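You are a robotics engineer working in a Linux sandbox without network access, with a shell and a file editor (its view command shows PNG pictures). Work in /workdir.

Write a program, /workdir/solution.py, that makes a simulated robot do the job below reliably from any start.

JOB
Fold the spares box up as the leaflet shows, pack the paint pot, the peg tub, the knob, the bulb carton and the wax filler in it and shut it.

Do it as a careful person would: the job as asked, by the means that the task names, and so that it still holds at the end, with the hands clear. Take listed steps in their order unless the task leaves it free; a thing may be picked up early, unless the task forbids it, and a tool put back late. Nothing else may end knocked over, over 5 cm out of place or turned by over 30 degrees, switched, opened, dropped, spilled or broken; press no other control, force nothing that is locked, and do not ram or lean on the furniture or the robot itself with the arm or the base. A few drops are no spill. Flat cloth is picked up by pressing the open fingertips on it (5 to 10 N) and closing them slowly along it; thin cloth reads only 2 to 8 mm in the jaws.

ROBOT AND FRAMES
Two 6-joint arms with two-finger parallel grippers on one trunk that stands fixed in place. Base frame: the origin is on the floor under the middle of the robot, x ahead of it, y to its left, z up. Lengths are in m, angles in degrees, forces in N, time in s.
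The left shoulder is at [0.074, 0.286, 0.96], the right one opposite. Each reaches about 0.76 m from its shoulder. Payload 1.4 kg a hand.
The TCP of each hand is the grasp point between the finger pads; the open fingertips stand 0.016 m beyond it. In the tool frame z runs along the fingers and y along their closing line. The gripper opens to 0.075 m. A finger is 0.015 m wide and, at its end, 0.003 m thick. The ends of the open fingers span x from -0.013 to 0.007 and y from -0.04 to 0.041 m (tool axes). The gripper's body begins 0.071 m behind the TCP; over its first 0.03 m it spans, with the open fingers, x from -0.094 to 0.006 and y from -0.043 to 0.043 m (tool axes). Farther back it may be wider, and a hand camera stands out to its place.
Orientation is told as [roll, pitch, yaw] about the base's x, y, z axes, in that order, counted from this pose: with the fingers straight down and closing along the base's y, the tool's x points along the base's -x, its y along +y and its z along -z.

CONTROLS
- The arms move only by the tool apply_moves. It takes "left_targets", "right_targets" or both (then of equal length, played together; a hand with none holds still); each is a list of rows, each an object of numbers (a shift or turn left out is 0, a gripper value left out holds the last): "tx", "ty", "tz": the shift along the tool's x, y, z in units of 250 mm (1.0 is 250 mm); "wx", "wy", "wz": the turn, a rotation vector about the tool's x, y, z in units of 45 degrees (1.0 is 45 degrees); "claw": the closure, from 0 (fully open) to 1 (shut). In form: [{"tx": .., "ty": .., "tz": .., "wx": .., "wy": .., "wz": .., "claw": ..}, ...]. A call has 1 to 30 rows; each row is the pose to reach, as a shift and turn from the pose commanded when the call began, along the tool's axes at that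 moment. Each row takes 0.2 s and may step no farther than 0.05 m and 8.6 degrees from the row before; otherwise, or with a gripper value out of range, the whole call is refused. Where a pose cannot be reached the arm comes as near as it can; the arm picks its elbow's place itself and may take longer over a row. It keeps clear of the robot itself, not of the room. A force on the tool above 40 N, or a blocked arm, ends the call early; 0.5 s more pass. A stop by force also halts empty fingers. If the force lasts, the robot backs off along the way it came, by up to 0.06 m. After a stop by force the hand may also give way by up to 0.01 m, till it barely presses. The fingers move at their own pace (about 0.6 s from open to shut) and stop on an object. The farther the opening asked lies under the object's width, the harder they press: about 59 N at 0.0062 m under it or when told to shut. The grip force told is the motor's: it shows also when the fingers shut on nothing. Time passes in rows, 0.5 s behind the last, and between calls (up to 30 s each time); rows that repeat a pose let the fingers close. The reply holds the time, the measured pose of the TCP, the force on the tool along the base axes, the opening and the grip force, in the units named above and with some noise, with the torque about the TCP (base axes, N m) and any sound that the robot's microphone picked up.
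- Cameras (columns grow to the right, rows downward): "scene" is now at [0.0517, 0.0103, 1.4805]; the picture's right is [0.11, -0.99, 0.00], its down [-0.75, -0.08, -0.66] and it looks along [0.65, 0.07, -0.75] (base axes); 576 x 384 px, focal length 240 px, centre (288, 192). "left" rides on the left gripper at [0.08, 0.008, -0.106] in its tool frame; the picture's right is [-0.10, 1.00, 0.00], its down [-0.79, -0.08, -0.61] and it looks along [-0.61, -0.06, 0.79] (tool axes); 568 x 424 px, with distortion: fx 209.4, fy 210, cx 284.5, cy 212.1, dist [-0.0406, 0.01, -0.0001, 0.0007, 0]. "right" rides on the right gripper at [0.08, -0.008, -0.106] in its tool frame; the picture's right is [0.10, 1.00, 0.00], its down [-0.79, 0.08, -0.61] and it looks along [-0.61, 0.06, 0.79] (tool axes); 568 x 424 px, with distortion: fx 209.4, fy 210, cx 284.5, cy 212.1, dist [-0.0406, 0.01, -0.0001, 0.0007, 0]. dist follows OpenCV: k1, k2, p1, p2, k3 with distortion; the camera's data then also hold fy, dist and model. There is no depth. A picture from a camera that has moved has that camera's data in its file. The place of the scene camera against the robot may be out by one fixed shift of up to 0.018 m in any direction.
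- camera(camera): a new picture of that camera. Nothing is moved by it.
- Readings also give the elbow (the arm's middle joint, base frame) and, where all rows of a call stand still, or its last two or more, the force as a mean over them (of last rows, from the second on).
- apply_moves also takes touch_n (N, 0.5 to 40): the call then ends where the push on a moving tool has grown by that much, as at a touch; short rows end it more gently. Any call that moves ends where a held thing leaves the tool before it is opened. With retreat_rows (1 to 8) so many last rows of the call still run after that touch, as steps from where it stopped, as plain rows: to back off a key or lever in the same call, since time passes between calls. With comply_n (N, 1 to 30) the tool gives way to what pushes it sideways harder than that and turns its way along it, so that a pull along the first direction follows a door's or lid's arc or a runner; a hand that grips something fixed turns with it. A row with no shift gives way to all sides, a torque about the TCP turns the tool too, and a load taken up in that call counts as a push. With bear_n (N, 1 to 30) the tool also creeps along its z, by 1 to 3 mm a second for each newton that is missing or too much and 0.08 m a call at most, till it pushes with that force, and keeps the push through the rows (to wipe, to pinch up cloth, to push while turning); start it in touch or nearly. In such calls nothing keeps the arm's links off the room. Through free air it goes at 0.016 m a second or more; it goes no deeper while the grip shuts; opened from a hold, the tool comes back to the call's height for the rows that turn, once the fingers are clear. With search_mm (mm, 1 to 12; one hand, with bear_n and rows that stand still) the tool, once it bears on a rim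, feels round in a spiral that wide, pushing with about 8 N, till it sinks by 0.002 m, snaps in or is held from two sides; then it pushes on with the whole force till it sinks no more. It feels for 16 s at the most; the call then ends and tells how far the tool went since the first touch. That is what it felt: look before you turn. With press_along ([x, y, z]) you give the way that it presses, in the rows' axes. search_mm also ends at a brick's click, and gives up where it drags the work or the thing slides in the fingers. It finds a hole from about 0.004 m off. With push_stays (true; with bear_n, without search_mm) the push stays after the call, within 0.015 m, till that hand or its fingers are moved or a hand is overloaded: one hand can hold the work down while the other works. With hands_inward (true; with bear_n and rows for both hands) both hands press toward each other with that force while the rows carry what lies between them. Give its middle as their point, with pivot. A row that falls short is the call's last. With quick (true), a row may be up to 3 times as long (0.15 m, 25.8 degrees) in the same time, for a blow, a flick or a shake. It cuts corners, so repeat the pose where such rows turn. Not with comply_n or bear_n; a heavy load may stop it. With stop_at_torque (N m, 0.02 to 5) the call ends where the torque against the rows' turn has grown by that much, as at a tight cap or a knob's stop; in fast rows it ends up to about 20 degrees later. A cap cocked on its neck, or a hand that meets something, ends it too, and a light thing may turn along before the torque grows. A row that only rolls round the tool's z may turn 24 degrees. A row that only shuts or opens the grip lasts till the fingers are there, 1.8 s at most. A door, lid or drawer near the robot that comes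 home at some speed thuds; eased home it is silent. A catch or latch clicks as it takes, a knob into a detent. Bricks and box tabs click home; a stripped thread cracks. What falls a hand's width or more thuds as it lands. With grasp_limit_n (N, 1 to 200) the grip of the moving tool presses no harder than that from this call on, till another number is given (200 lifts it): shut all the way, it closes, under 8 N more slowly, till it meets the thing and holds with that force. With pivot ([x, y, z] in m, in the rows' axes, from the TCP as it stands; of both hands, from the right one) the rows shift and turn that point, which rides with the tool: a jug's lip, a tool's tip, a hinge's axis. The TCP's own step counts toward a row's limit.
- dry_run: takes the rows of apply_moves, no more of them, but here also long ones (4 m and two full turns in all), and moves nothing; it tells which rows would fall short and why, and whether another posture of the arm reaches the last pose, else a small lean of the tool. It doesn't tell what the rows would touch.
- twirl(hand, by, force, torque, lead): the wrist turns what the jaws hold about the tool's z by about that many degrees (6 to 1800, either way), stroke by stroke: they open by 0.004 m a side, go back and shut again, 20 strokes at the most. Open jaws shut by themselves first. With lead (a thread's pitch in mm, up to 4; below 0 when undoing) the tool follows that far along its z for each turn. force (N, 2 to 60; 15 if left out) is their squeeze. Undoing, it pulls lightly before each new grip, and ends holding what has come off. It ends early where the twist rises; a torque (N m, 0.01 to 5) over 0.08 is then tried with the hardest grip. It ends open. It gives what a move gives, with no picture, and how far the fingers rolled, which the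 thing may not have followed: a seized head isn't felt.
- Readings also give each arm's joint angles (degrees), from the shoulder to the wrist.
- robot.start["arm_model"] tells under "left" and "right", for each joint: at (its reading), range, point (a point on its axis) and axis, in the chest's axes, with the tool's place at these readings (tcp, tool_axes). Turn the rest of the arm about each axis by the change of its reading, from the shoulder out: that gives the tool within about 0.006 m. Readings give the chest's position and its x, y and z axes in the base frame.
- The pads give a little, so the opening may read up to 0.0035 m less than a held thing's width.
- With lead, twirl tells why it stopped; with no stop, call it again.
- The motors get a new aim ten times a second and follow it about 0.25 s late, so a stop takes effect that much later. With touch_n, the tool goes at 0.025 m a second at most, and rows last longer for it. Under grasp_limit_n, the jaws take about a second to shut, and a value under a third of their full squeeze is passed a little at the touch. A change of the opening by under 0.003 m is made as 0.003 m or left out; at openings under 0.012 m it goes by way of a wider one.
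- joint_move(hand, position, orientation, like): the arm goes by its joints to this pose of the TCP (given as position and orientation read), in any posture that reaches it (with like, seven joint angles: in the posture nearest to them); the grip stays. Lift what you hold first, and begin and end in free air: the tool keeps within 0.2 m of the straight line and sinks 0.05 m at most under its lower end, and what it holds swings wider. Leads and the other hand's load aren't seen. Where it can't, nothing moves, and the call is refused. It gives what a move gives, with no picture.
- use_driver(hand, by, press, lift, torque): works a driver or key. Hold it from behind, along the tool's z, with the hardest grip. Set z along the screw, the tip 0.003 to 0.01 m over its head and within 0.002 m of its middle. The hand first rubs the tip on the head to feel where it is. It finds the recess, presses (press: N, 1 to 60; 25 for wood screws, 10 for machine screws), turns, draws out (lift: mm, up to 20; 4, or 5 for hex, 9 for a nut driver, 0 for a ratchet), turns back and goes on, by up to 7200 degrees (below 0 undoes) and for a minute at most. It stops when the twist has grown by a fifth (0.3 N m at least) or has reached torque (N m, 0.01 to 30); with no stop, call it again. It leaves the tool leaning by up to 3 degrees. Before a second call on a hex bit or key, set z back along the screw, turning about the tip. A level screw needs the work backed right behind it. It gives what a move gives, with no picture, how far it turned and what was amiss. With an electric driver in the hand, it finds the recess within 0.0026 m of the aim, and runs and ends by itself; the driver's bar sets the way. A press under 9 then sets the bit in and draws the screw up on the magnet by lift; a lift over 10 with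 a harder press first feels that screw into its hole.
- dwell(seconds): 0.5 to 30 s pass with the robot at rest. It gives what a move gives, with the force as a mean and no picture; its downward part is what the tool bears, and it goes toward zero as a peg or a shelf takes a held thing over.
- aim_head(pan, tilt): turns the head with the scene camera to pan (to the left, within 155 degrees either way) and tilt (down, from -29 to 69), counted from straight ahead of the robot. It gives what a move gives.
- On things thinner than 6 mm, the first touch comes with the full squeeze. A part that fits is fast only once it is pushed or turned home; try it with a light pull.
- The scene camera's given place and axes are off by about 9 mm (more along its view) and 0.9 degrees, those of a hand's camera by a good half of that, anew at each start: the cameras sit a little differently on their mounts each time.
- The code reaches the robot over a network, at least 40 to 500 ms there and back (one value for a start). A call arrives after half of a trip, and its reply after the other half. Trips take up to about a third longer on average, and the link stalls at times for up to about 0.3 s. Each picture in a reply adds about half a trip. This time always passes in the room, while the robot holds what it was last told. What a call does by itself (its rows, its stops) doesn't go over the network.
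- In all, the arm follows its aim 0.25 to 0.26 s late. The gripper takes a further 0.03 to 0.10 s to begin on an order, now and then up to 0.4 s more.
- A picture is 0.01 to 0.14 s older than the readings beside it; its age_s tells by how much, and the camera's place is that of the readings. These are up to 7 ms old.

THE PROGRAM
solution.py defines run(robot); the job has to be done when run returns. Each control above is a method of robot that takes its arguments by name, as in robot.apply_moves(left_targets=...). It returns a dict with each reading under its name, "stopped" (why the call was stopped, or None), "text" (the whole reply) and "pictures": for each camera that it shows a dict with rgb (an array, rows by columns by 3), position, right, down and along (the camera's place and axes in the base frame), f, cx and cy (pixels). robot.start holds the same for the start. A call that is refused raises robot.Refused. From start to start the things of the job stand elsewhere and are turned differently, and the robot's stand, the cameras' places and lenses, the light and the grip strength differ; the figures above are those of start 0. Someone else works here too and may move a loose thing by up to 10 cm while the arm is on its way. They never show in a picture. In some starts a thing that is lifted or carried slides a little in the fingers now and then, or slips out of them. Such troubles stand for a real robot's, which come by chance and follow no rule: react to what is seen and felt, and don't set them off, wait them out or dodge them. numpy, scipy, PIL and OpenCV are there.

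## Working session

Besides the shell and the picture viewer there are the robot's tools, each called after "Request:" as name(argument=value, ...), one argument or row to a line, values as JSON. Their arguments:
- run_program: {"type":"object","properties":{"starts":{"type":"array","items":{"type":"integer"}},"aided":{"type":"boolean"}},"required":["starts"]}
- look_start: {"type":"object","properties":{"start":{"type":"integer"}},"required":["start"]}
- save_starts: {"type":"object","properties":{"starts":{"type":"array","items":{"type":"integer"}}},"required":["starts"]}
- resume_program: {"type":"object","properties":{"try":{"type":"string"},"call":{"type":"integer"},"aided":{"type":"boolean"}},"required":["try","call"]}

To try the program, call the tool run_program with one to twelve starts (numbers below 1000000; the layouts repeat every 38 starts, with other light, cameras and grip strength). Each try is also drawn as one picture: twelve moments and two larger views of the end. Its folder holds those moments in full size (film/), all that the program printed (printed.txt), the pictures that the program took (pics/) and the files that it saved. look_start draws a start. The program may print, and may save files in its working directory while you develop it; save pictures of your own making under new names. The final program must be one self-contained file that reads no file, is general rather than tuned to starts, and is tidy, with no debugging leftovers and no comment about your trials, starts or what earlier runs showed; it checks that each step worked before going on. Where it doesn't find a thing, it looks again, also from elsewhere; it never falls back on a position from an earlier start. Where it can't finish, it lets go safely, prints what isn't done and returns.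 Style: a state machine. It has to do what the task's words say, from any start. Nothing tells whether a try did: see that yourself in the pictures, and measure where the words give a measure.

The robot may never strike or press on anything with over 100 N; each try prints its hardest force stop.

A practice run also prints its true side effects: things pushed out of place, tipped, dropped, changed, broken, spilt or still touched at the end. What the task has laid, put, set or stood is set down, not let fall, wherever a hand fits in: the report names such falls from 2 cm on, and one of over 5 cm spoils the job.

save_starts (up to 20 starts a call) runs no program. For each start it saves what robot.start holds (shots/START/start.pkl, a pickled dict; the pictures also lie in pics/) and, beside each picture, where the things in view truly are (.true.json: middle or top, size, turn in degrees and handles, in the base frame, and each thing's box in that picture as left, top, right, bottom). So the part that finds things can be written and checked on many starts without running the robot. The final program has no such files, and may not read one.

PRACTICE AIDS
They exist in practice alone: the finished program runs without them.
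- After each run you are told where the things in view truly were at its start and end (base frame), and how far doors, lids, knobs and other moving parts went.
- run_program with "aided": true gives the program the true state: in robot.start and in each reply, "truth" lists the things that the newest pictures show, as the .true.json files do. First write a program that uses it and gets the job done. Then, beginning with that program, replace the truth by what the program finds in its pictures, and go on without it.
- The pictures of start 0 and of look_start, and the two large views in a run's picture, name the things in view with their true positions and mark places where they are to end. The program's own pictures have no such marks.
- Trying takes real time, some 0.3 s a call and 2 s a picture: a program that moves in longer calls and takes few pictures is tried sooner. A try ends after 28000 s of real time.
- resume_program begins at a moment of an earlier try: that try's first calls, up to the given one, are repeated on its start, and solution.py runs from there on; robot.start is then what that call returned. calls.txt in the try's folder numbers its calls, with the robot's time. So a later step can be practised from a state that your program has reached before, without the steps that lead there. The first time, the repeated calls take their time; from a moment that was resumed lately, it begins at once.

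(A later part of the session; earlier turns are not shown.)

```bash
cd /workdir; cat src/4_rig.py src/5_plan.py
```

```text
# ---------------------------------------------------------------------------------------------
# The robot: moves and pictures in the work frame
# ---------------------------------------------------------------------------------------------

ROW_TURN = 7.5
HEAD_PANS, HEAD_TILT = (0, 25, -25), 62
OPEN_TIPS = np.array([[0.005, -0.0395, -0.001], [0.005, 0.0395, -0.001]])


def told_pose(data):
    """The pose that a picture's own data give for its camera."""
    pose = shift(*np.subtract(data['position'], TABLE_GUESS * Z))
    axes = np.array([data['right'], data['down'], data['along']]).T
    pose[:3, :3] = Rotation.from_matrix(axes).as_matrix()
    return pose


def between(start, end, fraction):
    change = vector_from(inv(start) @ end)
    return start @ pose_from(change * fraction)


def rows_needed(start, end, step):
    change = vector_from(inv(start) @ end)
    return max(1, int(np.ceil(max(norm(change[:3]) / step, np.degrees(norm(change[3:])) / ROW_TURN))))


class Rig:
    """Moves the hands to where they should truly be, and takes pictures with true poses."""

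    def __init__(self, robot):
        self.robot = robot
        self.reading = robot.start
        self.arms = {side: Arm(side) for side in (LEFT, RIGHT)}
        self.commanded = {side: self.read_pose(side) for side in self.arms}
        self.camera_seats = {side: inv(self.read_pose(side)) @ told_pose(robot.start['pictures'][arm.name])
                             for side, arm in self.arms.items()}
        self.scene_error = np.eye(4)
        self.colours = {}
        self.sounds = ''

    def note(self, reply):
        self.reading = reply
        self.sounds += reply['text'].partition('heard:')[2].partition('\n')[0]

    def read_pose(self, side):
        name = self.arms[side].name
        attitude = np.eye(4)
        attitude[:3, :3] = Rotation.from_euler('xyz', self.reading[f'{name}_orientation'], True).as_matrix()
        place = np.subtract(self.reading[f'{name}_position'], TABLE_GUESS * Z)
        return shift(*place) @ attitude @ DOWN @ TIP_FROM_TCP

    def joints(self, side):
        return self.arms[side].solve(self.read_pose(side))[0]

    def pose(self, side):
        return self.arms[side].true_pose(self.joints(side))

    def aim(self, side):
        """Where the hand has been told to be; it lies beyond whatever the hand presses on."""
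        arm = self.arms[side]
        return arm.true_pose(arm.solve(self.commanded[side])[0])

    def gap(self, side):
        return self.reading[f'{self.arms[side].name}_finger_gap']

    def grip_force(self, side):
        return self.reading[f'{self.arms[side].name}_grip_force']

    def grips(self, side):
        """Whether the jaws are shut on something."""
        return self.grip_force(side) > 3 and self.gap(side) > 0.001

    def upward_force(self, side):
        return self.reading[f'{self.arms[side].name}_contact_force'][2]

    def resync(self, side, share=1.0):
        """Take the measured pose for the commanded one, where that is no longer known."""
        self.commanded[side] = between(self.commanded[side], self.read_pose(side), share)

    def rows(self, side, poses, gap):
        origin, rows = inv(self.commanded[side] @ inv(TIP_FROM_TCP)), []
        for pose in poses:
            change = vector_from(origin @ pose @ inv(TIP_FROM_TCP)) / np.repeat([0.25, np.pi / 4], 3)
            rows.append(dict(zip(('tx', 'ty', 'tz', 'wx', 'wy', 'wz'), change.tolist())))
            if gap is not None:
                rows[-1]['claw'] = float(np.clip(1 - gap / FULL_GAP, 0, 1))
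        return rows

    def send(self, paths, gap=None, **options):
        """Play poses, given as readings, by one hand or both. Returns why they were stopped."""
        for first in range(0, max(map(len, paths.values())), 30):
            parts = {side: poses[first:first + 30] for side, poses in paths.items()}
            targets = {f'{SIDE_NAME[side]}_targets': self.rows(side, poses, gap)
                       for side, poses in parts.items()}
            try:
                self.note(self.robot.apply_moves(**targets, **options))
            except self.robot.Refused as refusal:
                raise Setback(f'a move was refused: {refusal}') from None
            stopped = self.reading['stopped']
            self.commanded |= {side: poses[-1] for side, poses in parts.items()}
            for side, name in SIDE_NAME.items():
                if (f'{name} hand out of reach' in self.reading['text']
                        or stopped and (side in parts or f'{name} hand' in stopped)):
                    self.resync(side)
            shortfalls = re.findall(r'short by ([\d.]+) m', self.reading['text'])
            if stopped or any(float(shortfall) > 0.012 for shortfall in shortfalls):
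                return stopped or 'out of reach'
        return None

    def move(self, side, poses, gap=None, step=0.02):
        """Move the fingertips through these poses along straight lines."""
        self.move_together({side: poses}, gap, step)

    def move_together(self, paths, gap=None, step=0.02):
        dense = {side: [self.aim(side)] for side in paths}
        for poses in zip(*paths.values()):
            legs = [(rows, rows[-1], pose) for rows, pose in zip(dense.values(), poses)]
            count = max(rows_needed(start, end, step) for _, start, end in legs)
            for rows, start, end in legs:
                rows += [between(start, end, (k + 1) / count) for k in range(count)]
        for side, rows in dense.items():
            arm = self.arms[side]
            dense[side] = arm.links(np.array([arm.nearest_joints(row) for row in rows[1:]]))[-1]
        stopped = self.send(dense, gap)
        if stopped and not ('held thing' in stopped and gap is not None):
            raise Setback(f'a move was stopped: {stopped}')
        if stopped:  # the robot takes card that yields between moving jaws for a lost load
            self.move_together({side: poses[-1:] for side, poses in paths.items()}, gap, step)

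    def swing(self, side, route, gap=None):
        """Move through a list of joint angles, evenly in the joints."""
        arm, dense = self.arms[side], []
        for start, end in zip([arm.solve(self.commanded[side])[0]] + route[:-1], route):
            fine = arm.links(np.linspace(start, end, 11))[-1]
            changes = np.array([vector_from(change) for change in inv(fine[:-1]) @ fine[1:]])
            count = 10 * max(norm(changes[:, :3], axis=1).max() / 0.04,
                             np.degrees(norm(changes[:, 3:], axis=1).max()) / ROW_TURN)
            dense += list(np.linspace(start, end, int(count) + 2)[1:])
        stopped = self.send({side: arm.links(np.array(dense + dense[-1:]))[-1]}, gap)
        if stopped:
            raise Setback(f'the {arm.name} arm was stopped: {stopped}')
        self.resync(side, 0.3)

    def jaws(self, side, gap, force=200):
        self.send({side: [self.commanded[side]]}, gap, grasp_limit_n=force)
        return self.gap(side)

    def wait(self, seconds):
        self.note(self.robot.dwell(seconds=seconds))

    def aim_head(self, pan):
        self.note(self.robot.aim_head(pan=pan, tilt=HEAD_TILT))

    def camera_pose(self, side, joints):
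        arm = self.arms[side]
        return arm.true_pose(joints) @ self.camera_seats[side] @ arm.mount

    def picture(self, side=None):
        """A picture from a hand's camera, or from the scene camera."""
        name = self.arms[side].name if side else 'scene'
        data = self.robot.camera(camera=name)['pictures'][name]
        if side:
            joints = self.arms[side].solve(told_pose(data) @ inv(self.camera_seats[side]))[0]
            picture = Picture(data, self.camera_pose(side, joints), joints)
            for way in (1, -1):
                finger = (FINGER_HULL + Y * self.gap(side) / 2) * [1, way, 1]
                picture.fingers |= picture.silhouette(carry(self.arms[side].true_pose(joints), finger))
        else:
            picture = Picture(data, told_pose(data) @ self.scene_error)
        return picture.set_colours(self.colours[side]) if side in self.colours else picture


# ---------------------------------------------------------------------------------------------
# Calibration: the flat blank serves as the target
# ---------------------------------------------------------------------------------------------

FIXED_CREASES = [1e-3] * (len(BLANK.names) - 1)


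def sight_blank(picture, blank):
    """The camera's pose as the flat blank shows it, and a weight matrix for it; or None."""
    told = picture.pose
    for x, y in itertools.product((0, 0.035, -0.035), repeat=2):
        picture.pose = shift(x, y) @ told
        picture.set_colours(picture.card_colours(blank))
        _, poses, information = fit_box(blank, [picture], np.r_[1e-6, 1e-6, 1e-4, FIXED_CREASES],
                                        [(0.03, 0.08)], (0.04, 0.04, 0.03, 0.02, 0.01, 0.005, 0.003, 0.003))
        found, expected = agreement(blank, [picture], poses).sum(1)
        if found > max(70, 0.8 * expected):
            spread = inv(information[-6:, -6:]) + np.diag(np.repeat([0.0006, 0.002], 3) ** 2)
            return poses[0], np.linalg.cholesky(inv(spread)).T
    picture.pose = told
    return None


def fingertip_pixels(pictures):
    """Where a hand's open fingertips show: they alone stay dark in all of its pictures."""
    brightness = np.percentile([picture.rgb.mean(2) for picture in pictures], 80, axis=0)
    column, row = np.int32(pictures[0].centre) - [0, 62]
    tips = []
    for left in (column - 95, column):
        patch = cv2.resize(brightness[row:row + 100, left:left + 95].astype(np.float32), None,
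                           fx=4, fy=4, interpolation=cv2.INTER_CUBIC)
        dark = patch < (np.percentile(patch[-120:], 10) + np.median(patch[:200])) / 2
        rows, columns = np.nonzero(largest_part(dark))
        end = rows < rows.min() + 10
        tips.append([left + (columns[end].mean() + 0.5) / 4 - 0.5, row + rows.min() / 4 - 0.5])
    return np.array(tips)


def calibrate(rig, sightings, fingertips):
    """Set the arms' errors from sightings (side, picture, pose, weights) and fingertip pixels."""
    def misfit(x):
        stand = pose_from(np.r_[x[:3] * 0.02, 0, 0, x[3] * 0.02])
        misfits = [x]
        for (side, arm), errors in zip(rig.arms.items(), x[4:].reshape(2, -1)):
            arm.set_errors(ERROR_MEAN + ERROR_SPREAD * errors, stand)
            own = [sighting[1:] for sighting in sightings if sighting[0] == side]
            if not own:
                continue
            pictures, seen, weights = zip(*own)
            seen, told = np.array(seen), rig.camera_pose(side, np.array([p.joints for p in pictures]))
            turns = Rotation.from_matrix(seen[:, :3, :3] @ inv(told[:, :3, :3])).as_rotvec()
            misfits.append(np.einsum('nij,nj->ni', weights, np.c_[(seen - told)[:, :3, 3], turns]).ravel())
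            if side in fingertips:
                pixels = pictures[0].project(OPEN_TIPS, rig.camera_seats[side] @ arm.mount)
                misfits.append((pixels - fingertips[side]).ravel() / 0.7)
        return np.concatenate(misfits)

    best = least_squares(misfit, np.zeros(4 + 2 * len(ERROR_MEAN)), loss='soft_l1', f_scale=3,
                         ftol=1e-4).x
    return misfit(best)[len(best):]


# ---------------------------------------------------------------------------------------------
# Planning: where the box has to lie for a step, and how the arms get to their poses
# ---------------------------------------------------------------------------------------------

AMPLE, ENOUGH, SCANT = 0.028, 0.012, 0.002  # room to spare
PLACES = np.array(list(itertools.product(span(0.27, 0.55, 0.02), span(-0.16, 0.28, 0.02),
                                         span(-48, 104, 8))))
NEARBY = np.array(list(itertools.product(span(-0.02, 0.02, 0.005), span(-0.02, 0.02, 0.005),
                                         span(-8, 8, 2))))


def leaning(side, lean=0.0, pitch=0.0, yaw=0.0):
    """A hand that leans out to one side, its fingers pitched forward, turned about their line."""
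    return turn(X, -side * lean) @ turn(Y, -pitch) @ turn(Z, yaw) @ DOWN


def parked_pose(side):
    """Out of the scene camera's view of the table."""
    return shift(0.275, 0.455 * side, 0.315) @ turn(Z, 35 * side) @ leaning(side, pitch=35)


def watching_pose(side):
    """Out of the way, with the hand's camera on the place where the box is worked on."""
    return shift(0.36, 0.03 + 0.27 * side, 0.27) @ turn(Z, -60 * side) @ leaning(side, pitch=25)


def facing_pose(side):
    """Another view of that place, from nearer the robot."""
    return shift(0.34, 0.03 + 0.17 * side, 0.3) @ turn(Z, -25 * side) @ leaning(side, pitch=35)


def distance_between(places, place):
    change = places - place
    return np.hypot(change[..., 0], change[..., 1]) + 0.003 * abs(change[..., 2])


class Rehearsal:
    """Takes the place of a Performer to note the poses that a step needs, in the box frame."""

    def __init__(self, box):
        self.box = box.changed(pose=np.eye(4))
        self.hands, self.gaps, self.moments = {}, {}, []

    def angle(self, name):
        return self.box.angles[name]

    def expect(self, angles):
        self.box = self.box.changed(angles)

    def move(self, side, poses, gap=None, step=None):
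        self.gaps[side] = self.gaps.get(side, FULL_GAP) if gap is None else gap
        self.moments += [(side, pose, self.gaps[side], self.hands.get(-side))
                         for pose in poses[:-1:3] + poses[-1:]]
        self.hands[side] = poses[-1]

    def reach(self, side, pose, gap):
        self.move(side, [pose], gap)

    def leave(self, side):
        self.hands.pop(side, None)

    def tip(self, side):
        return self.hands[side][:3, 3]

    def table_offset(self, side, pose):
        return 0.0

    def jaws(self, side, gap, force=None):
        self.gaps[side] = gap

    def grip(self, side, reads):
        self.gaps[side] = reads[1]

    def heard(self, sound):
        return True

    def pinch(self, side, gap):
        return True

    def push(self, side, poses, forces, step=None):
        self.move(side, poses)

    def lever(self, side, path, stride, most):
        self.move(side, path[::4] + path[-1:])

    def steer(self, side, path, most):
        self.move(side, path)

    def press(self, side, pose, force=None):
        self.move(side, [pose])

    def _pass(self, *arguments, **options):
        """What happens without a change of pose needs no rehearsal."""

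    look = wait = arrived = _pass
    sink = press


class Planner:
    def __init__(self, rig, room):
        self.arms, self.camera_seats, self.room = rig.arms, rig.camera_seats, room
        self.tried = collections.Counter()  # how often each step has been made in each style

    def box_room(self, box, poses):
        """How much room the box has, folded as it is, at each of these poses."""
        points = carry(poses, box.changed(pose=np.eye(4)).edges()[0][::4])
        floor = carry(poses, BLANK.corners[0])
        on_table = np.minimum(Room.read(self.room.on_table, points).min(-1) + 0.075,
                              Room.read(self.room.on_table, floor).min(-1) + 0.015)
        beside = self.room.clearance(points, np.zeros(points.shape[-2]))
        return np.minimum(on_table, 1.5 * np.minimum(beside, points[..., 0].min(-1) - BEAM_FACE))

    def arm_room(self, side, poses, other_poses, hand=hand_balls(0.05)):
        """How much room an arm has at each of these poses, beside the other arm at its own."""
        joints, room = self.arms[side].reach(poses)
        balls = self.arms[side].balls(joints)
        other_balls = self.arms[-side].balls(self.arms[-side].reach(other_poses)[0])
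        middles = carry(poses, hand[:, :3])
        over_table = np.where(middles[..., 2] < 0.008, Room.read(self.room.on_table, middles), 1)
        return np.min([room, trunk_clearance(*balls) - 0.004, ball_clearance(*balls, *other_balls) - 0.008,
                       self.room.clearance(middles, hand[:, 3]), over_table.min(-1)], 0)

    def step_room(self, moments, poses, room, least):
        """The least room during a step, for the box at each pose; exact only above `least`."""
        room = np.minimum(room, AMPLE)
        mixed = sorted(enumerate(moments), key=lambda entry: entry[0] % 7)
        for thorough, (_, (side, hand, gap, other)) in itertools.product((False, True), mixed):
            alive = np.flatnonzero(room > least)
            if not len(alive):
                break
            if thorough:
                beside = parked_pose(-side) if other is None else poses[alive] @ other
                found = self.arm_room(side, poses[alive] @ hand, beside, hand_balls(gap))
            else:
                found = self.arms[side].reach(poses[alive] @ hand)[1]
            room[alive] = np.minimum(room[alive], found)
        return room

    def choose(self, step, styles, box, places):
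        """The best of these places and styles for a step: its room, the place and the style."""
        poses = placed(*places.T)
        free = self.box_room(box, poses)
        effort = 0.012 * distance_between(places, place_of(box.pose))
        best = (-0.02, -0.02, places[0], None)
        for ranks in sorted(itertools.product(*(range(len(ways)) for ways in styles.values())), key=sum):
            style = {name: ways[rank] for (name, ways), rank in zip(styles.items(), ranks)}
            doubt = 0.005 * self.tried[step, *style.values()]
            cost = effort + 0.0012 * sum(ranks) + doubt
            if best[0] + cost.min() < AMPLE:
                rehearsal = Rehearsal(box)
                step(rehearsal, **style)
                room = self.step_room(rehearsal.moments, poses, free, best[0] + cost)
                k = (room - cost).argmax()
                if room[k] - cost[k] > best[0]:
                    best = (room[k] - cost[k], room[k] - doubt, places[k], style)
        return best[1:]

    def best_place(self, step, styles, box):
        """Where and how a step is best made: on a coarse grid, then on a fine one round that."""
        room, place, style = self.choose(step, styles, box, PLACES)
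        if room < AMPLE - 0.008:
            return self.choose(step, styles, box, place + NEARBY)
        return room, place, style

    def calibration_views(self, side, blank, count=8):
        """Hand poses, as unlike as may be, from which the hand's camera sees most of the blank."""
        arm = self.arms[side]
        x, y, z, lean, pitch, yaw = np.random.default_rng(0).uniform(
            [0.25, -0.15, 0.09, -50, -10, -100], [0.52, 0.28, 0.22, 50, 45, 100], (6000, 6)).T
        poses = np.concatenate([[raised(watching_pose(side), 0.0), shift(0.36, 0.15 * side, 0.28) @ leaning(side, pitch=25)],
                                shift(x, y, z) @ leaning(side, lean, pitch, yaw)])
        marks = carry(blank.pose, np.array(list(itertools.product((-0.17, -0.07, 0.07, 0.26), (-0.12, 0.12), [0]))))
        right, down, along = np.moveaxis(carry(inv(poses @ self.camera_seats[side]), marks), -1, 0)
        seen = ((abs(right) < 1.25 * along) & (abs(down) < 0.95 * along)).sum(-1)
        good = ((seen >= 7) & (self.arm_room(side, poses, parked_pose(-side)) > 0.035)
                & (carry(poses, HAND_BALLS[:, :3])[..., 2].min(-1) > 0.11))
        good[:2] = True
        poses = poses[good]
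        joints, chosen = arm.reach(poses)[0], [1, 0]
        apart = norm((joints[:, None] - joints) * [1.5, 1.5, 1.5, 1, 1, 0.7], axis=-1)
        while len(chosen) < count:
            chosen.append(apart[chosen].min(0).argmax())
        tour = [chosen.pop(0)]
        while chosen:
            tour.append(chosen.pop(apart[tour[-1], chosen].argmin()))
        return poses[tour]

    def slide_path(self, box, goal):
        """Places that lead the box to the goal, well clear of everything on the table."""
        start = place_of(box.pose)
        at_ends = self.box_room(box, placed(*np.array([start, goal]).T))
        vias = PLACES[self.box_room(box, placed(*PLACES.T)) > min(ENOUGH, *at_ends)]
        vias = vias[np.argsort(distance_between(vias, start) + distance_between(vias, goal))]
        rated = []
        for via in [(start + goal) / 2, *vias[::1 + len(vias) // 1500]]:
            path = np.vstack([np.linspace(start, via, 9)[:-1], np.linspace(via, goal, 9)])
            wanted = np.minimum(0.04, np.min([room - 0.006 + 0.15 * distance_between(path, end)
                                              for room, end in zip(at_ends, (start, goal))], 0))
            short = max(0, (wanted - self.box_room(box, placed(*path.T))).max())
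            rated.append((short + 0.02 * distance_between(np.array([start, goal]), via).sum(), path))
            if not short:
                break
        return min(rated, key=lambda entry: entry[0])[1]

    def keeping_hold(self, side, hold, box, path, pad):
        """For how many places of a path a hand can keep a hold on the box, and how good it is."""
        poses, hand = placed(*path.T), hand_balls(FULL_GAP if pad else 0.04)
        room = np.min([self.arm_room(side, poses @ pose, parked_pose(-side), hand)
                       for pose in (backed(hold, 0.06), off_edge(side, hold, 0) if pad else hold)], 0)
        body = carry(box.pose @ hold, HAND_BALLS[:, :3])
        room = np.minimum.accumulate(room * (box.clearance(body, HAND_BALLS[:, 3]) > 0.012))
        count = int((room > SCANT).sum())
        worth = min(room[count - 1], AMPLE)
        if pad:
            ways = unit(np.gradient((poses @ hold)[:, :3, 3], axis=0))
            worth -= 0.025 * max(0.1, self.arms[side].digging(poses @ hold, ways).max())
        return count, worth

    def slide_holds(self, box, path):
        """What leads the box farthest along a path: one hand on a wall, or else both hands on the
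        blank's edges. Returns the holds, what the jaws should read, and the path as far as that."""
        def best(side, holds, pad):
            rated = [self.keeping_hold(side, hold, box, path, pad) for hold in holds]
            rank = max(range(len(holds)), key=lambda k: (rated[k][0], rated[k][1] - 3e-4 * k))
            return *rated[rank], holds[rank]

        options = []
        for (holds, reads), side in itertools.product(wall_holds(box), SIDE_NAME):
            count, worth, hold = best(side, holds, False)
            options.append((count, worth, {side: hold}, reads))
        for along in () if options else (0.04, 0, 0.09, -0.05, -0.1):
            styles = list(itertools.product((10, 25, -20), (15, 0, 30, -15, -30)))
            counts, worths, holds = zip(*(
                best(side, [pad_on_edge(side, along, pitch, twist=twist) for twist, pitch in styles], True)
                for side in SIDE_NAME))
            options.append((min(counts), min(worths) - 0.02 * abs(along - 0.04), dict(zip(SIDE_NAME, holds)), None))
        count, _, holds, reads = max(options, key=lambda option: option[:2])
        if count < 3:
            raise Setback('no hand can slide the box')
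        return holds, reads, path[:count]

    def route(self, side, start, goal, other_joints, box, load=np.zeros((0, 4))):
        """Joint angles that lead an arm from start to goal, clear of everything."""
        arm = self.arms[side]
        other = self.arms[-side].balls(other_joints)
        hand = np.vstack([hand_balls(FULL_GAP), load])

        def room(joints):
            balls = arm.balls(joints)
            middles = carry(arm.true_pose(joints), hand[:, :3])
            return np.min([trunk_clearance(*balls), ball_clearance(*balls, *other),
                           self.room.clearance(middles, hand[:, 3]), box.clearance(middles, hand[:, 3]),
                           (middles[..., 2] - hand[:, 3]).min(-1)], 0)

        def via(pose):
            return np.clip(arm.reach(pose)[0], JOINT_RANGE[0] + 4, JOINT_RANGE[1] - 4)

        ends = [[[]] + [[via(shift(x, 0, z) @ arm.true_pose(end))]
                        for x, z in ((0, 0.05), (0, 0.11), (0.04, 0.17))] for end in (start, goal)]
        middles = [[], [via(raised(watching_pose(side), 0.04))]]
        routes = [first + middle + last + [goal]
                  for first, middle, last in itertools.product(ends[0], middles, ends[1])]
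        routes.sort(key=lambda route: abs(np.diff([start] + route, axis=0))[:, :5].sum())
        at_ends, rated = room(np.array([start, goal])), []
        for route in routes:
            joints = np.vstack([np.linspace(a, b, 14) for a, b in zip([start] + route, route)])
            places = arm.links(joints)[-1][:, :3, 3]
            from_ends = norm(places - places[[0, -1], None], axis=-1)
            wanted = np.minimum((at_ends[:, None] - 0.003 + 0.1 * from_ends).min(0), 0.025)
            rated.append((room(joints) - wanted).min())
            if rated[-1] >= 0:
                break
        return routes[int(np.argmax(rated))]
```

```bash
cd /workdir; cat src/6_folds.py
```

```text
# ---------------------------------------------------------------------------------------------
# The folds. Each is written in the box frame; `do` is a Rehearsal or the Performer.
#
# A fresh crease is stiff and springs flat again unless it is bent past about 30 degrees. After
# that it is soft, and comes back to about two thirds of the fold: so all folds go well past square.
# ---------------------------------------------------------------------------------------------

PIN_Y = SIDE_Y + 0.012
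SET_TIME = 7  # seconds for which a fold is held
ONE_CARD, DOUBLE_WALL = (0.001, 0.006), (0.005, 0.013)  # what the jaws read on them

# The flaps that are folded by gripping and twisting: the way up, how far, and a frame on the crease.
Flap = collections.namedtuple('Flap', 'side over crease')
FLAPS = {'left side': Flap(LEFT, 137, shift(0, SIDE_Y, CARD / 2)),
         'right side': Flap(RIGHT, 137, shift(0, -SIDE_Y, CARD / 2)),
         'left lid wing': Flap(LEFT, 148, shift(0.19, WING_Y, CARD / 2)),
         'right lid wing': Flap(RIGHT, 148, shift(0.19, -WING_Y, CARD / 2)),
         'lid flap': Flap(LEFT, 120, shift(FLAP_X, 0, CARD / 2) @ turn(Z, -90))}


def flap_grip(name, angle, pitch, along=0.0):
    """Fingers on both faces of a flap that stands at this angle."""
    side, _, crease = FLAPS[name]
    return crease @ turn(X, side * angle) @ shift(along, side * 0.019) @ leaning(side, 90, pitch)


def wall_grip(side, angle, pitch):
    return flap_grip(f'{SIDE_NAME[side]} side', angle, pitch)


def between_ears(pitch):
    """Where on a side wall the wedge-shaped fingers are as far from one ear as from the other."""
    return 0.0007 * (pitch - 20)


def front_grip(side, lean, along=0.035):
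    """Fingers on both faces of the finished front wall."""
    return shift(-0.0735, side * along, 0.022) @ leaning(side, lean, 0, -90 * side)


def wall_holds(box):
    """For each wall that stands, grips on it and what the jaws should read."""
    styles = [(pitch, along + between_ears(pitch)) for along in (0, -0.027, 0.027) for pitch in (15, 0, 30, -20)]
    holds = [([flap_grip(name, box.angles[name], *style) for style in styles], ONE_CARD)
             for name in ('left side', 'right side') if box.angles[name] > 60]
    if box.is_locked('inner wall'):
        holds.append(([front_grip(side, lean, 0.0) for lean in (0, 20, -20) for side in SIDE_NAME],
                      DOUBLE_WALL))
    return holds


def tipping_hold(side, wall, slant):
    """A grip on the front wall or on this hand's side wall, and what the jaws should read."""
    if wall == 'front':
        return front_grip(side, slant), DOUBLE_WALL
    return shift(x=0.036 + between_ears(slant)) @ wall_grip(side, 89, slant), ONE_CARD


def nosed_up(angle):
    """The box tipped on its front edge, so that the lid leaves the table."""
    return turn(Y, -angle, (-0.078, 0, 0))


def take(do, side, pose, gap, reads):
    """Come down over a wall, check on the way that the box still lies there, and grip it."""
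    do.reach(side, backed(pose, 0.055), gap)
    do.look(side)
    do.move(side, [pose], gap)
    do.grip(side, reads)


def take_side_wall(do, side, pitch):
    take(do, side, wall_grip(side, do.angle(f'{SIDE_NAME[side]} side'), pitch), 0.04, ONE_CARD)


def let_go(do, side, pose, gap=0.025):
    do.jaws(side, gap)
    do.move(side, [backed(pose, 0.055)])
    do.leave(side)


def pin_pose(side, y, pitch):
    return shift(0, y, CARD) @ leaning(side, 20, pitch)


def pin(do, side, pose, force):
    """Hold the card down with closed fingers."""
    do.reach(side, backed(pose, 0.06), 0.0)
    do.look(side)
    do.move(side, [raised(pose, 0.01)])
    do.press(side, pose, force)
    return pose


def unpin(do, side, pose):
    do.move(side, [pose], step=0.008)
    do.move(side, [backed(pose, 0.07)])


def pad_on_edge(side, along, pitch, lean=6, twist=15):
    """Open jaws over one side of the flat blank, the outer finger's pad against its edge. The
    twist puts the pad's lower corner first, so that it does not ride up on the card."""
    return (shift(along, side * EDGE_Y) @ turn(Z, side * twist) @ turn(Y, -pitch) @ leaning(side, lean)
            @ shift(y=-side * FULL_GAP / 2))


def off_edge(side, hold, height):
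    return shift(0, side * 0.013, height) @ hold


def meet_edge(do, side, hold, squeezes):
    """Draw a fingertip along the table up to the blank's edge, and press on that ever harder."""
    do.move(side, [off_edge(side, hold, 0.012)])
    do.press(side, off_edge(side, hold, 0), 2)
    for squeeze in squeezes:
        do.push(side, [hold], [[0, -side * squeeze, -2 - 0.25 * squeeze]], 0.008)


def start_side_by_edge(do, side, pin_pitch, pitch, along):
    """Pin one side and lift the blank by its other edge, till that side's crease has given."""
    def lift(angles, squeeze):
        cos, sin = cos_sin(angles)
        radius, raising = SIDE_Y + EDGE_Y, np.minimum(angles / 12, 2)
        poses = (shift(0, side * radius * (1 - cos), radius * sin)
                 @ [pad_on_edge(-side, along, pitch + 0.5 * angle, 6 - 0.35 * angle) for angle in angles])
        forces = np.c_[0 * cos, side * (squeeze * cos + raising * sin), raising * cos - squeeze * sin]
        do.push(-side, list(poses), forces, 0.008)
        do.arrived(-side, poses[-1], 0.02)

    hold = pad_on_edge(-side, along, pitch)
    do.reach(-side, off_edge(-side, hold, 0.06), FULL_GAP)
    pinned = pin(do, side, pin_pose(side, side * PIN_Y, pin_pitch), 18)
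    meet_edge(do, -side, hold, (3, 6, 9))
    lift(span(4, 12), 9)
    lift(span(20, 52), 8)
    do.wait(SET_TIME)
    lift(span(40, 2), 6)
    do.move(-side, [off_edge(-side, hold, 0.01), off_edge(-side, hold, 0.06)])
    unpin(do, side, pinned)


def start_side_by_wall(do, side, pin_pitch, pitch, along):
    """Pin one side and lift the blank by the opposite wall, till that side's crease has given."""
    def lifted(angle):
        return (turn(X, -side * angle, (0, side * SIDE_Y, CARD / 2)) @ shift(along)
                @ wall_grip(-side, 85 - 0.7 * angle, pitch))

    take(do, -side, shift(along) @ wall_grip(-side, do.angle(f'{SIDE_NAME[-side]} side'), pitch), 0.04, ONE_CARD)
    pinned = pin(do, side, pin_pose(side, side * PIN_Y, pin_pitch), 18)
    do.move(-side, [lifted(angle) for angle in span(0, 60)])
    do.wait(SET_TIME)
    do.move(-side, [lifted(angle) for angle in span(60, 0)])
    let_go(do, -side, lifted(0))
    unpin(do, side, pinned)


def scoop_pose(name, lean, pitch, gap, out, height, along=0.0):
    """Open jaws aslant before a flap, the lower fingertip so far out from the crease."""
    side, _, crease = FLAPS[name]
    pose = crease @ shift(along, side * out, height - CARD / 2) @ leaning(side, lean, pitch)
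    return pose @ shift(y=np.sign(pose[2, 1]) * gap / 2)


def twist_up(do, side, name, grip, first, top):
    """Fold a gripped flap right over, which presses the rest of the box on the table."""
    last = min(88, 0.69 * top)
    do.move(side, [grip(angle) for angle in span(first, top)])
    do.wait(SET_TIME)
    do.move(side, [grip(angle) for angle in span(top, last)])
    do.expect({name: 0.69 * top - 15})
    do.jaws(side, 0.025)
    do.move(side, [raised(grip(last), 0.055)])


def fold_further(do, name, side, pitch):
    """Take a flap that stands already, but not upright enough, and fold it right over."""
    grip, first = partial(flap_grip, name, pitch=pitch), np.clip(do.angle(name) + 10, 55, 90)
    take(do, side, grip(first), 0.05, ONE_CARD)
    twist_up(do, side, name, grip, first, FLAPS[name].over)


def fold_side(do, side, pitch, along, helper_pitch, helper_along):
    name = f'{SIDE_NAME[side]} side'
    scoop = partial(scoop_pose, name, 42, pitch, 0.03, along=along)
    grip = partial(flap_grip, name, pitch=pitch, along=along)
    if do.angle(name) < 6.5:
        by_wall = do.angle(f'{SIDE_NAME[-side]} side') > 50
        start = start_side_by_wall if by_wall else start_side_by_edge
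        start(do, side, min(pitch - 5, 20), helper_pitch, helper_along)
        do.expect({name: 13})
        if by_wall:  # the box can be slid by that wall, so the rest may be done elsewhere
            return
    do.reach(side, scoop(0.062, 0.05), 0.03)
    pinned = pin(do, -side, shift(helper_along) @ pin_pose(-side, 0.0, min(helper_pitch + 5, 35)), 10)
    do.look(side)
    do.move(side, [scoop(0.06, 0.014)])
    floor = do.table_offset(side, scoop(0.06, 0.003)) + 0.003
    skim = np.interp(do.angle(name), (8, 18), (0.002, 0.006))
    path = ((0.058, skim), (0.038, skim), (0.028, 0.009), (0.02, 0.022), (0.012, 0.034), (0.006, 0.02))
    do.move(side, [scoop(out, floor + height) for out, height in path], step=0.008)
    do.move(side, [grip(48)])
    do.grip(side, ONE_CARD)
    unpin(do, -side, pinned)
    do.leave(-side)
    twist_up(do, side, name, grip, 48, FLAPS[name].over)


def fold_ear(do, side, end, pitch, helper_pitch):
    """Twist an ear in while the other hand holds the opposite wall. The jaws start askew to it."""
    name, wall = f'{SIDE_NAME[side]} {end} ear', f'{SIDE_NAME[side]} side'
    way = -1 if end == 'front' else 1

    def grip(wall_angle, angle, jaw_angle):
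        panel = Box(np.eye(4), {wall: wall_angle, name: angle}).frame(name)
        askew_by = turn(Y, -way * (jaw_angle - angle))
        return (panel @ shift(way * (EAR_X + 0.022), side * 0.13, CARD / 2) @ askew_by
                @ turn(X, -90 * side) @ turn(Z, 90 - 90 * way) @ leaning(side, 0, pitch))

    take_side_wall(do, -side, helper_pitch)
    first = do.angle(name)
    jaws = max(45, first)
    do.reach(side, backed(grip(do.angle(wall), first, jaws), 0.05), 0.07)
    do.look(side)
    do.move(side, [grip(do.angle(wall), first, jaws)])
    do.move(side, [grip(77, first + (jaws - first) / 3, jaws)], 0.0)
    do.grip(side, ONE_CARD)
    do.move(side, [grip(76, angle, angle) for angle in span(jaws, 140)])
    do.wait(SET_TIME)
    do.move(side, [grip(76, angle, angle) for angle in span(140, 85)])
    do.expect({name: 80})
    let_go(do, side, grip(76, 85, 85))
    let_go(do, -side, wall_grip(-side, do.angle(f'{SIDE_NAME[-side]} side'), helper_pitch))


def raise_front_wall(do, side, slide, pitch):
    """Stand the box on its nose: the table then folds the front wall up."""
    def tipped(angle):
        nose = shift(slide * angle / 85, 0, -0.004 * min(1, angle / 10))
        wall = upright + (89 - upright) * min(1, angle / 20)
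        return nose @ turn(Y, -angle, (-WALL_X, 0, CARD / 2)) @ shift(x=0.01) @ wall_grip(side, wall, pitch)

    upright = do.angle(f'{SIDE_NAME[side]} side')
    take(do, side, tipped(0), 0.04, ONE_CARD)
    do.move(side, [tipped(angle) for angle in span(0, 85)])
    do.wait(SET_TIME)
    do.move(side, [tipped(angle) for angle in span(85, 0)])
    do.expect({'front wall': 40})
    let_go(do, side, tipped(0))


def roll_front_wall(do, side, lean, helper_pitch):
    """Push the front flap up and over the ears with the back of a finger, then pinch it home. The
    push never points outward: that would open the wall and work an ear in under the flap."""
    def inner_tip(x, z, gap, y=0.06):
        pose = shift(x, side * y, z) @ leaning(side, lean, 0, -90 * side)
        return pose @ shift(y=-np.sign(pose[0, 1]) * gap / 2)

    def behind_edge(angle):
        cos, sin = cos_sin(angle)
        return -WALL_X - 0.1 * cos - 0.004, 0.1 * sin - 0.013

    def over_wall(angle):
        cos, sin = cos_sin(angle)
        radius = np.interp(angle, (-15, 45), (0.018 if creased else 0.036, 0.036))
        return -0.0735 + radius * sin, 0.05 + radius * cos

    take_side_wall(do, -side, helper_pitch)
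    do.move(-side, [wall_grip(-side, 90, helper_pitch)])
    slope = do.box.raised_front()
    creased = slope > 85
    path = ([(-0.135, 0.03), (-0.081, 0.03), (-0.081, 0.055)] if creased else
            [behind_edge(angle) for angle in span(np.clip(slope, 30, 60), 90, 12)])
    x, z = path[0]
    do.reach(side, inner_tip(x - 0.018, z + 0.05 + 0.03 * creased, 0), 0.0)
    do.move(side, [inner_tip(*at, 0) for at in [(x - 0.018, z)] + path], step=0.012)
    do.move(side, [inner_tip(*over_wall(0), 0.05)], 0.05, step=0.008)
    path = [over_wall(angle) for angle in span(-15, 90, 3)]
    path += [(path[-1][0], z) for z in span(0.048, 0.026, 0.002)]
    do.lever(side, [inner_tip(*at, 0.05) for at in path], 0.01, 20)
    do.expect({'front wall': 90, 'wall top': 80, 'inner wall': 45})
    let_go(do, -side, wall_grip(-side, 90, helper_pitch))
    for x, z, gap, y in ((-0.05, 0.02, 0.04, 0.05), (-0.052, 0.01, 0.036, 0.04), (-0.056, -0.003, 0.029, 0.03),
                         (-0.06, -0.008, 0.022, 0.03), (-0.062, 0.017, 0.02, 0.03)):
        do.move(side, [inner_tip(x, z, gap, y)], gap, step=0.012)
    click_inner_wall(do, side, lean)


def click_inner_wall(do, side, lean):
    """Pinch the double wall, and let the pads creep down it: they drag the tabs into their slots."""
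    low = raised(front_grip(side, lean, 0.03), -0.007)
    do.grip(side, (DOUBLE_WALL[0], 0.03))
    for squeeze in (15, 12, 20, 20):
        do.jaws(side, 0.028)
        do.sink(side, low)
        if do.pinch(side, 0.0088):
            do.jaws(side, 0.0, squeeze)
            for force in span(squeeze, 1.65 * squeeze, 3.5):
                do.press(side, low, force)
                if do.heard('click') or do.tip(side)[2] < 0.005:
                    break
            do.move(side, [low], step=0.008)
        if do.heard('click'):
            break
    else:
        raise Setback('the tabs did not click home')
    do.expect(TRAY)
    let_go(do, side, low, 0.03)


def fold_lid_flap(do, name, pitch, holder, share):
    """One hand tips the box, so that the other gets a finger under a flap of the lid."""
    side = FLAPS[name].side
    scoop, grip = partial(scoop_pose, name, 45, pitch), partial(flap_grip, name, pitch=pitch)
    hold, reads = tipping_hold(-side, *holder)
    do.reach(side, scoop(FULL_GAP, 0.075, 0.06), FULL_GAP)
    take(do, -side, hold, 0.035, reads)
    do.look(side)
    do.move(side, [scoop(FULL_GAP, 0.075, 0.018)])
    do.move(-side, [nosed_up(8.5 if name == 'lid flap' else 11) @ hold])
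    do.move(side, [scoop(FULL_GAP, 0.018, 0.018)], step=0.012)
    do.move(-side, [hold])
    do.move(side, [scoop(0.03, out, 0.02) for out in (0.014, 0.006)], 0.03, step=0.008)
    do.move(side, [grip(45)])
    do.grip(side, ONE_CARD)
    let_go(do, -side, hold, 0.03)
    twist_up(do, side, name, grip, 45, 95 + share * (FLAPS[name].over - 95))


def behind_lid(side, angle, x, pitch, y=0.075, off=0.003, crease=0.0):
    """Closed fingers from one side at the outer face of the lid, raised in all by this angle."""
    crease = max(crease, angle - 90)
    lid = Box(np.eye(4), {'back wall': angle - crease, 'lid': crease}).frame('lid')
    tip = carry(lid, np.array([[x, side * y, -off]]))[0]
    return shift(*tip) @ leaning(side, 48, pitch - min(angle, 110) / 5)


def raise_back_wall(do, side, pitch, lean, along):
    """Tip the box, put closed fingers under the lid close to the back wall, and lever it up."""
    def rod(angle, **place):
        return behind_lid(side, angle, 0.165, pitch, **place)

    hold = front_grip(-side, lean, along)
    do.reach(side, raised(rod(0, y=0.15), 0.07), 0.0)
    take(do, -side, hold, 0.035, DOUBLE_WALL)
    do.look(side)
    do.move(-side, [nosed_up(9) @ hold])
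    do.move(side, [rod(0, y=0.15, off=-0.007), rod(0, y=0.085, off=-0.007)], step=0.012)
    do.move(-side, [raised(hold, -0.012)])
    do.lever(side, [rod(angle) for angle in span(6, 87, 2)], 0.015, 12)
    do.wait(SET_TIME)
    do.move(side, [rod(angle, off=0.01) for angle in span(80, 40, 20)] + [rod(35, y=0.17, off=0.02)])
    do.expect({'back wall': 42, 'lid': 2})
    let_go(do, -side, hold, 0.03)


def astride(side, point, gap, lean, pitch=20):
    """Jaws that close along the box's x, with the front fingertip at a point."""
    pose = shift(*point) @ leaning(side, lean, pitch, -90 * side)
    return pose @ shift(y=np.sign(pose[0, 1]) * gap / 2)


def push_lid(do, side, pitch, last):
    """Push the lid from behind till it has been raised by this angle. Returns the hand's pose."""
    def rod(angle, off=0.003):
        x, y = (np.interp(angle, (70, 115), ends) for ends in ((0.22, 0.225), (0.075, 0.035)))
        return behind_lid(side, angle, x, pitch, y, off, crease)

    first, crease = do.box.raised_lid(), do.angle('lid')
    do.move(side, [rod(first, 0.035)])
    do.lever(side, [rod(angle) for angle in span(min(first, last) - 8, last, 2)], 0.02, 8)
    return rod


def shut_lid(do, side, pitch, lean):
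    """Crease the lid while the other hand holds the box, bring it over, and tuck its flap in."""
    def beside_lid():
        return behind_lid(side, do.box.raised_lid(), 0.22, pitch, 0.15, 0.035, do.angle('lid'))

    if do.angle('lid') < 10:
        hold = front_grip(-side, 40, 0.06)
        do.reach(side, beside_lid(), 0.0)
        take(do, -side, hold, 0.035, DOUBLE_WALL)
        do.look(side)
        rod = push_lid(do, side, pitch, 127)
        do.wait(3)
        do.move(side, [rod(angle, 0.012) for angle in span(120, 60, 12)])
        do.expect({'back wall': 48, 'lid': 15})
        do.move(side, [beside_lid()])
        do.move(-side, [hold])
        let_go(do, -side, hold, 0.03)
    do.reach(side, beside_lid(), 0.0)
    stop = astride(-side, (-0.081, side * 0.03, 0.02), 0, lean, 40)
    do.reach(-side, shift(-0.02, 0, 0.04) @ stop, 0.0)
    do.look(-side)
    do.move(-side, [shift(-0.01) @ stop, stop], step=0.01)
    rod = push_lid(do, side, pitch, 153)
    do.expect({'back wall': 89, 'lid': 64})
    tuck_flap(do, side, lean, stop, rod(153, 0.04))


def tuck_flap(do, side, lean, stop, clear):
    """One finger keeps the lid down and the other bends the flap in behind the front wall, while
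    the other hand backs the box up. The flap's spring then holds the lid shut."""
    def jaws_at(x, z, gap=0.038):
        return astride(-side, (x, -side * 0.01, z), gap, lean)

    backing = astride(side, (0.089, side * 0.01, 0.025), 0, 25, 0)
    do.move(-side, [shift(-0.035) @ stop, jaws_at(-0.125, 0.14), jaws_at(-0.075, 0.145)], 0.038)
    do.look(-side)
    do.move(-side, [jaws_at(-0.072, 0.115), jaws_at(-0.073, 0.088)], step=0.01)
    do.move(side, [clear, shift(0.025, 0, 0.07) @ backing, shift(0.02) @ backing])
    do.move(side, [backing], step=0.008)
    do.steer(-side, [jaws_at(*at) for at in ((-0.065, 0.085), (-0.057, 0.081), (-0.057, 0.071),
                                             (-0.058, 0.061), (-0.059, 0.053))], 0.012)
    do.move(-side, [jaws_at(-0.075, 0.055), jaws_at(-0.09, 0.052)], step=0.008)
    do.press(-side, jaws_at(-0.09, 0.037), 5)
    do.wait(SET_TIME)
    do.expect(SHUT)
    do.move(side, [shift(0.02) @ backing, shift(0.025, 0, 0.07) @ backing])
    do.move(-side, [jaws_at(-0.09, 0.04), jaws_at(-0.095, 0.11)], step=0.01)


def press_lid(do, side, pitch, lean):
    """Press a lid whose flap is in all the way down."""
    pose = shift(-0.05, side * 0.01, 0.048) @ leaning(side, lean, pitch)
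    do.reach(side, raised(pose, 0.07), 0.0)
    do.look(side)
    do.press(side, pose, 6)
    do.wait(SET_TIME)
    do.expect(SHUT)
    do.move(side, [pose, raised(pose, 0.07)], step=0.01)
```

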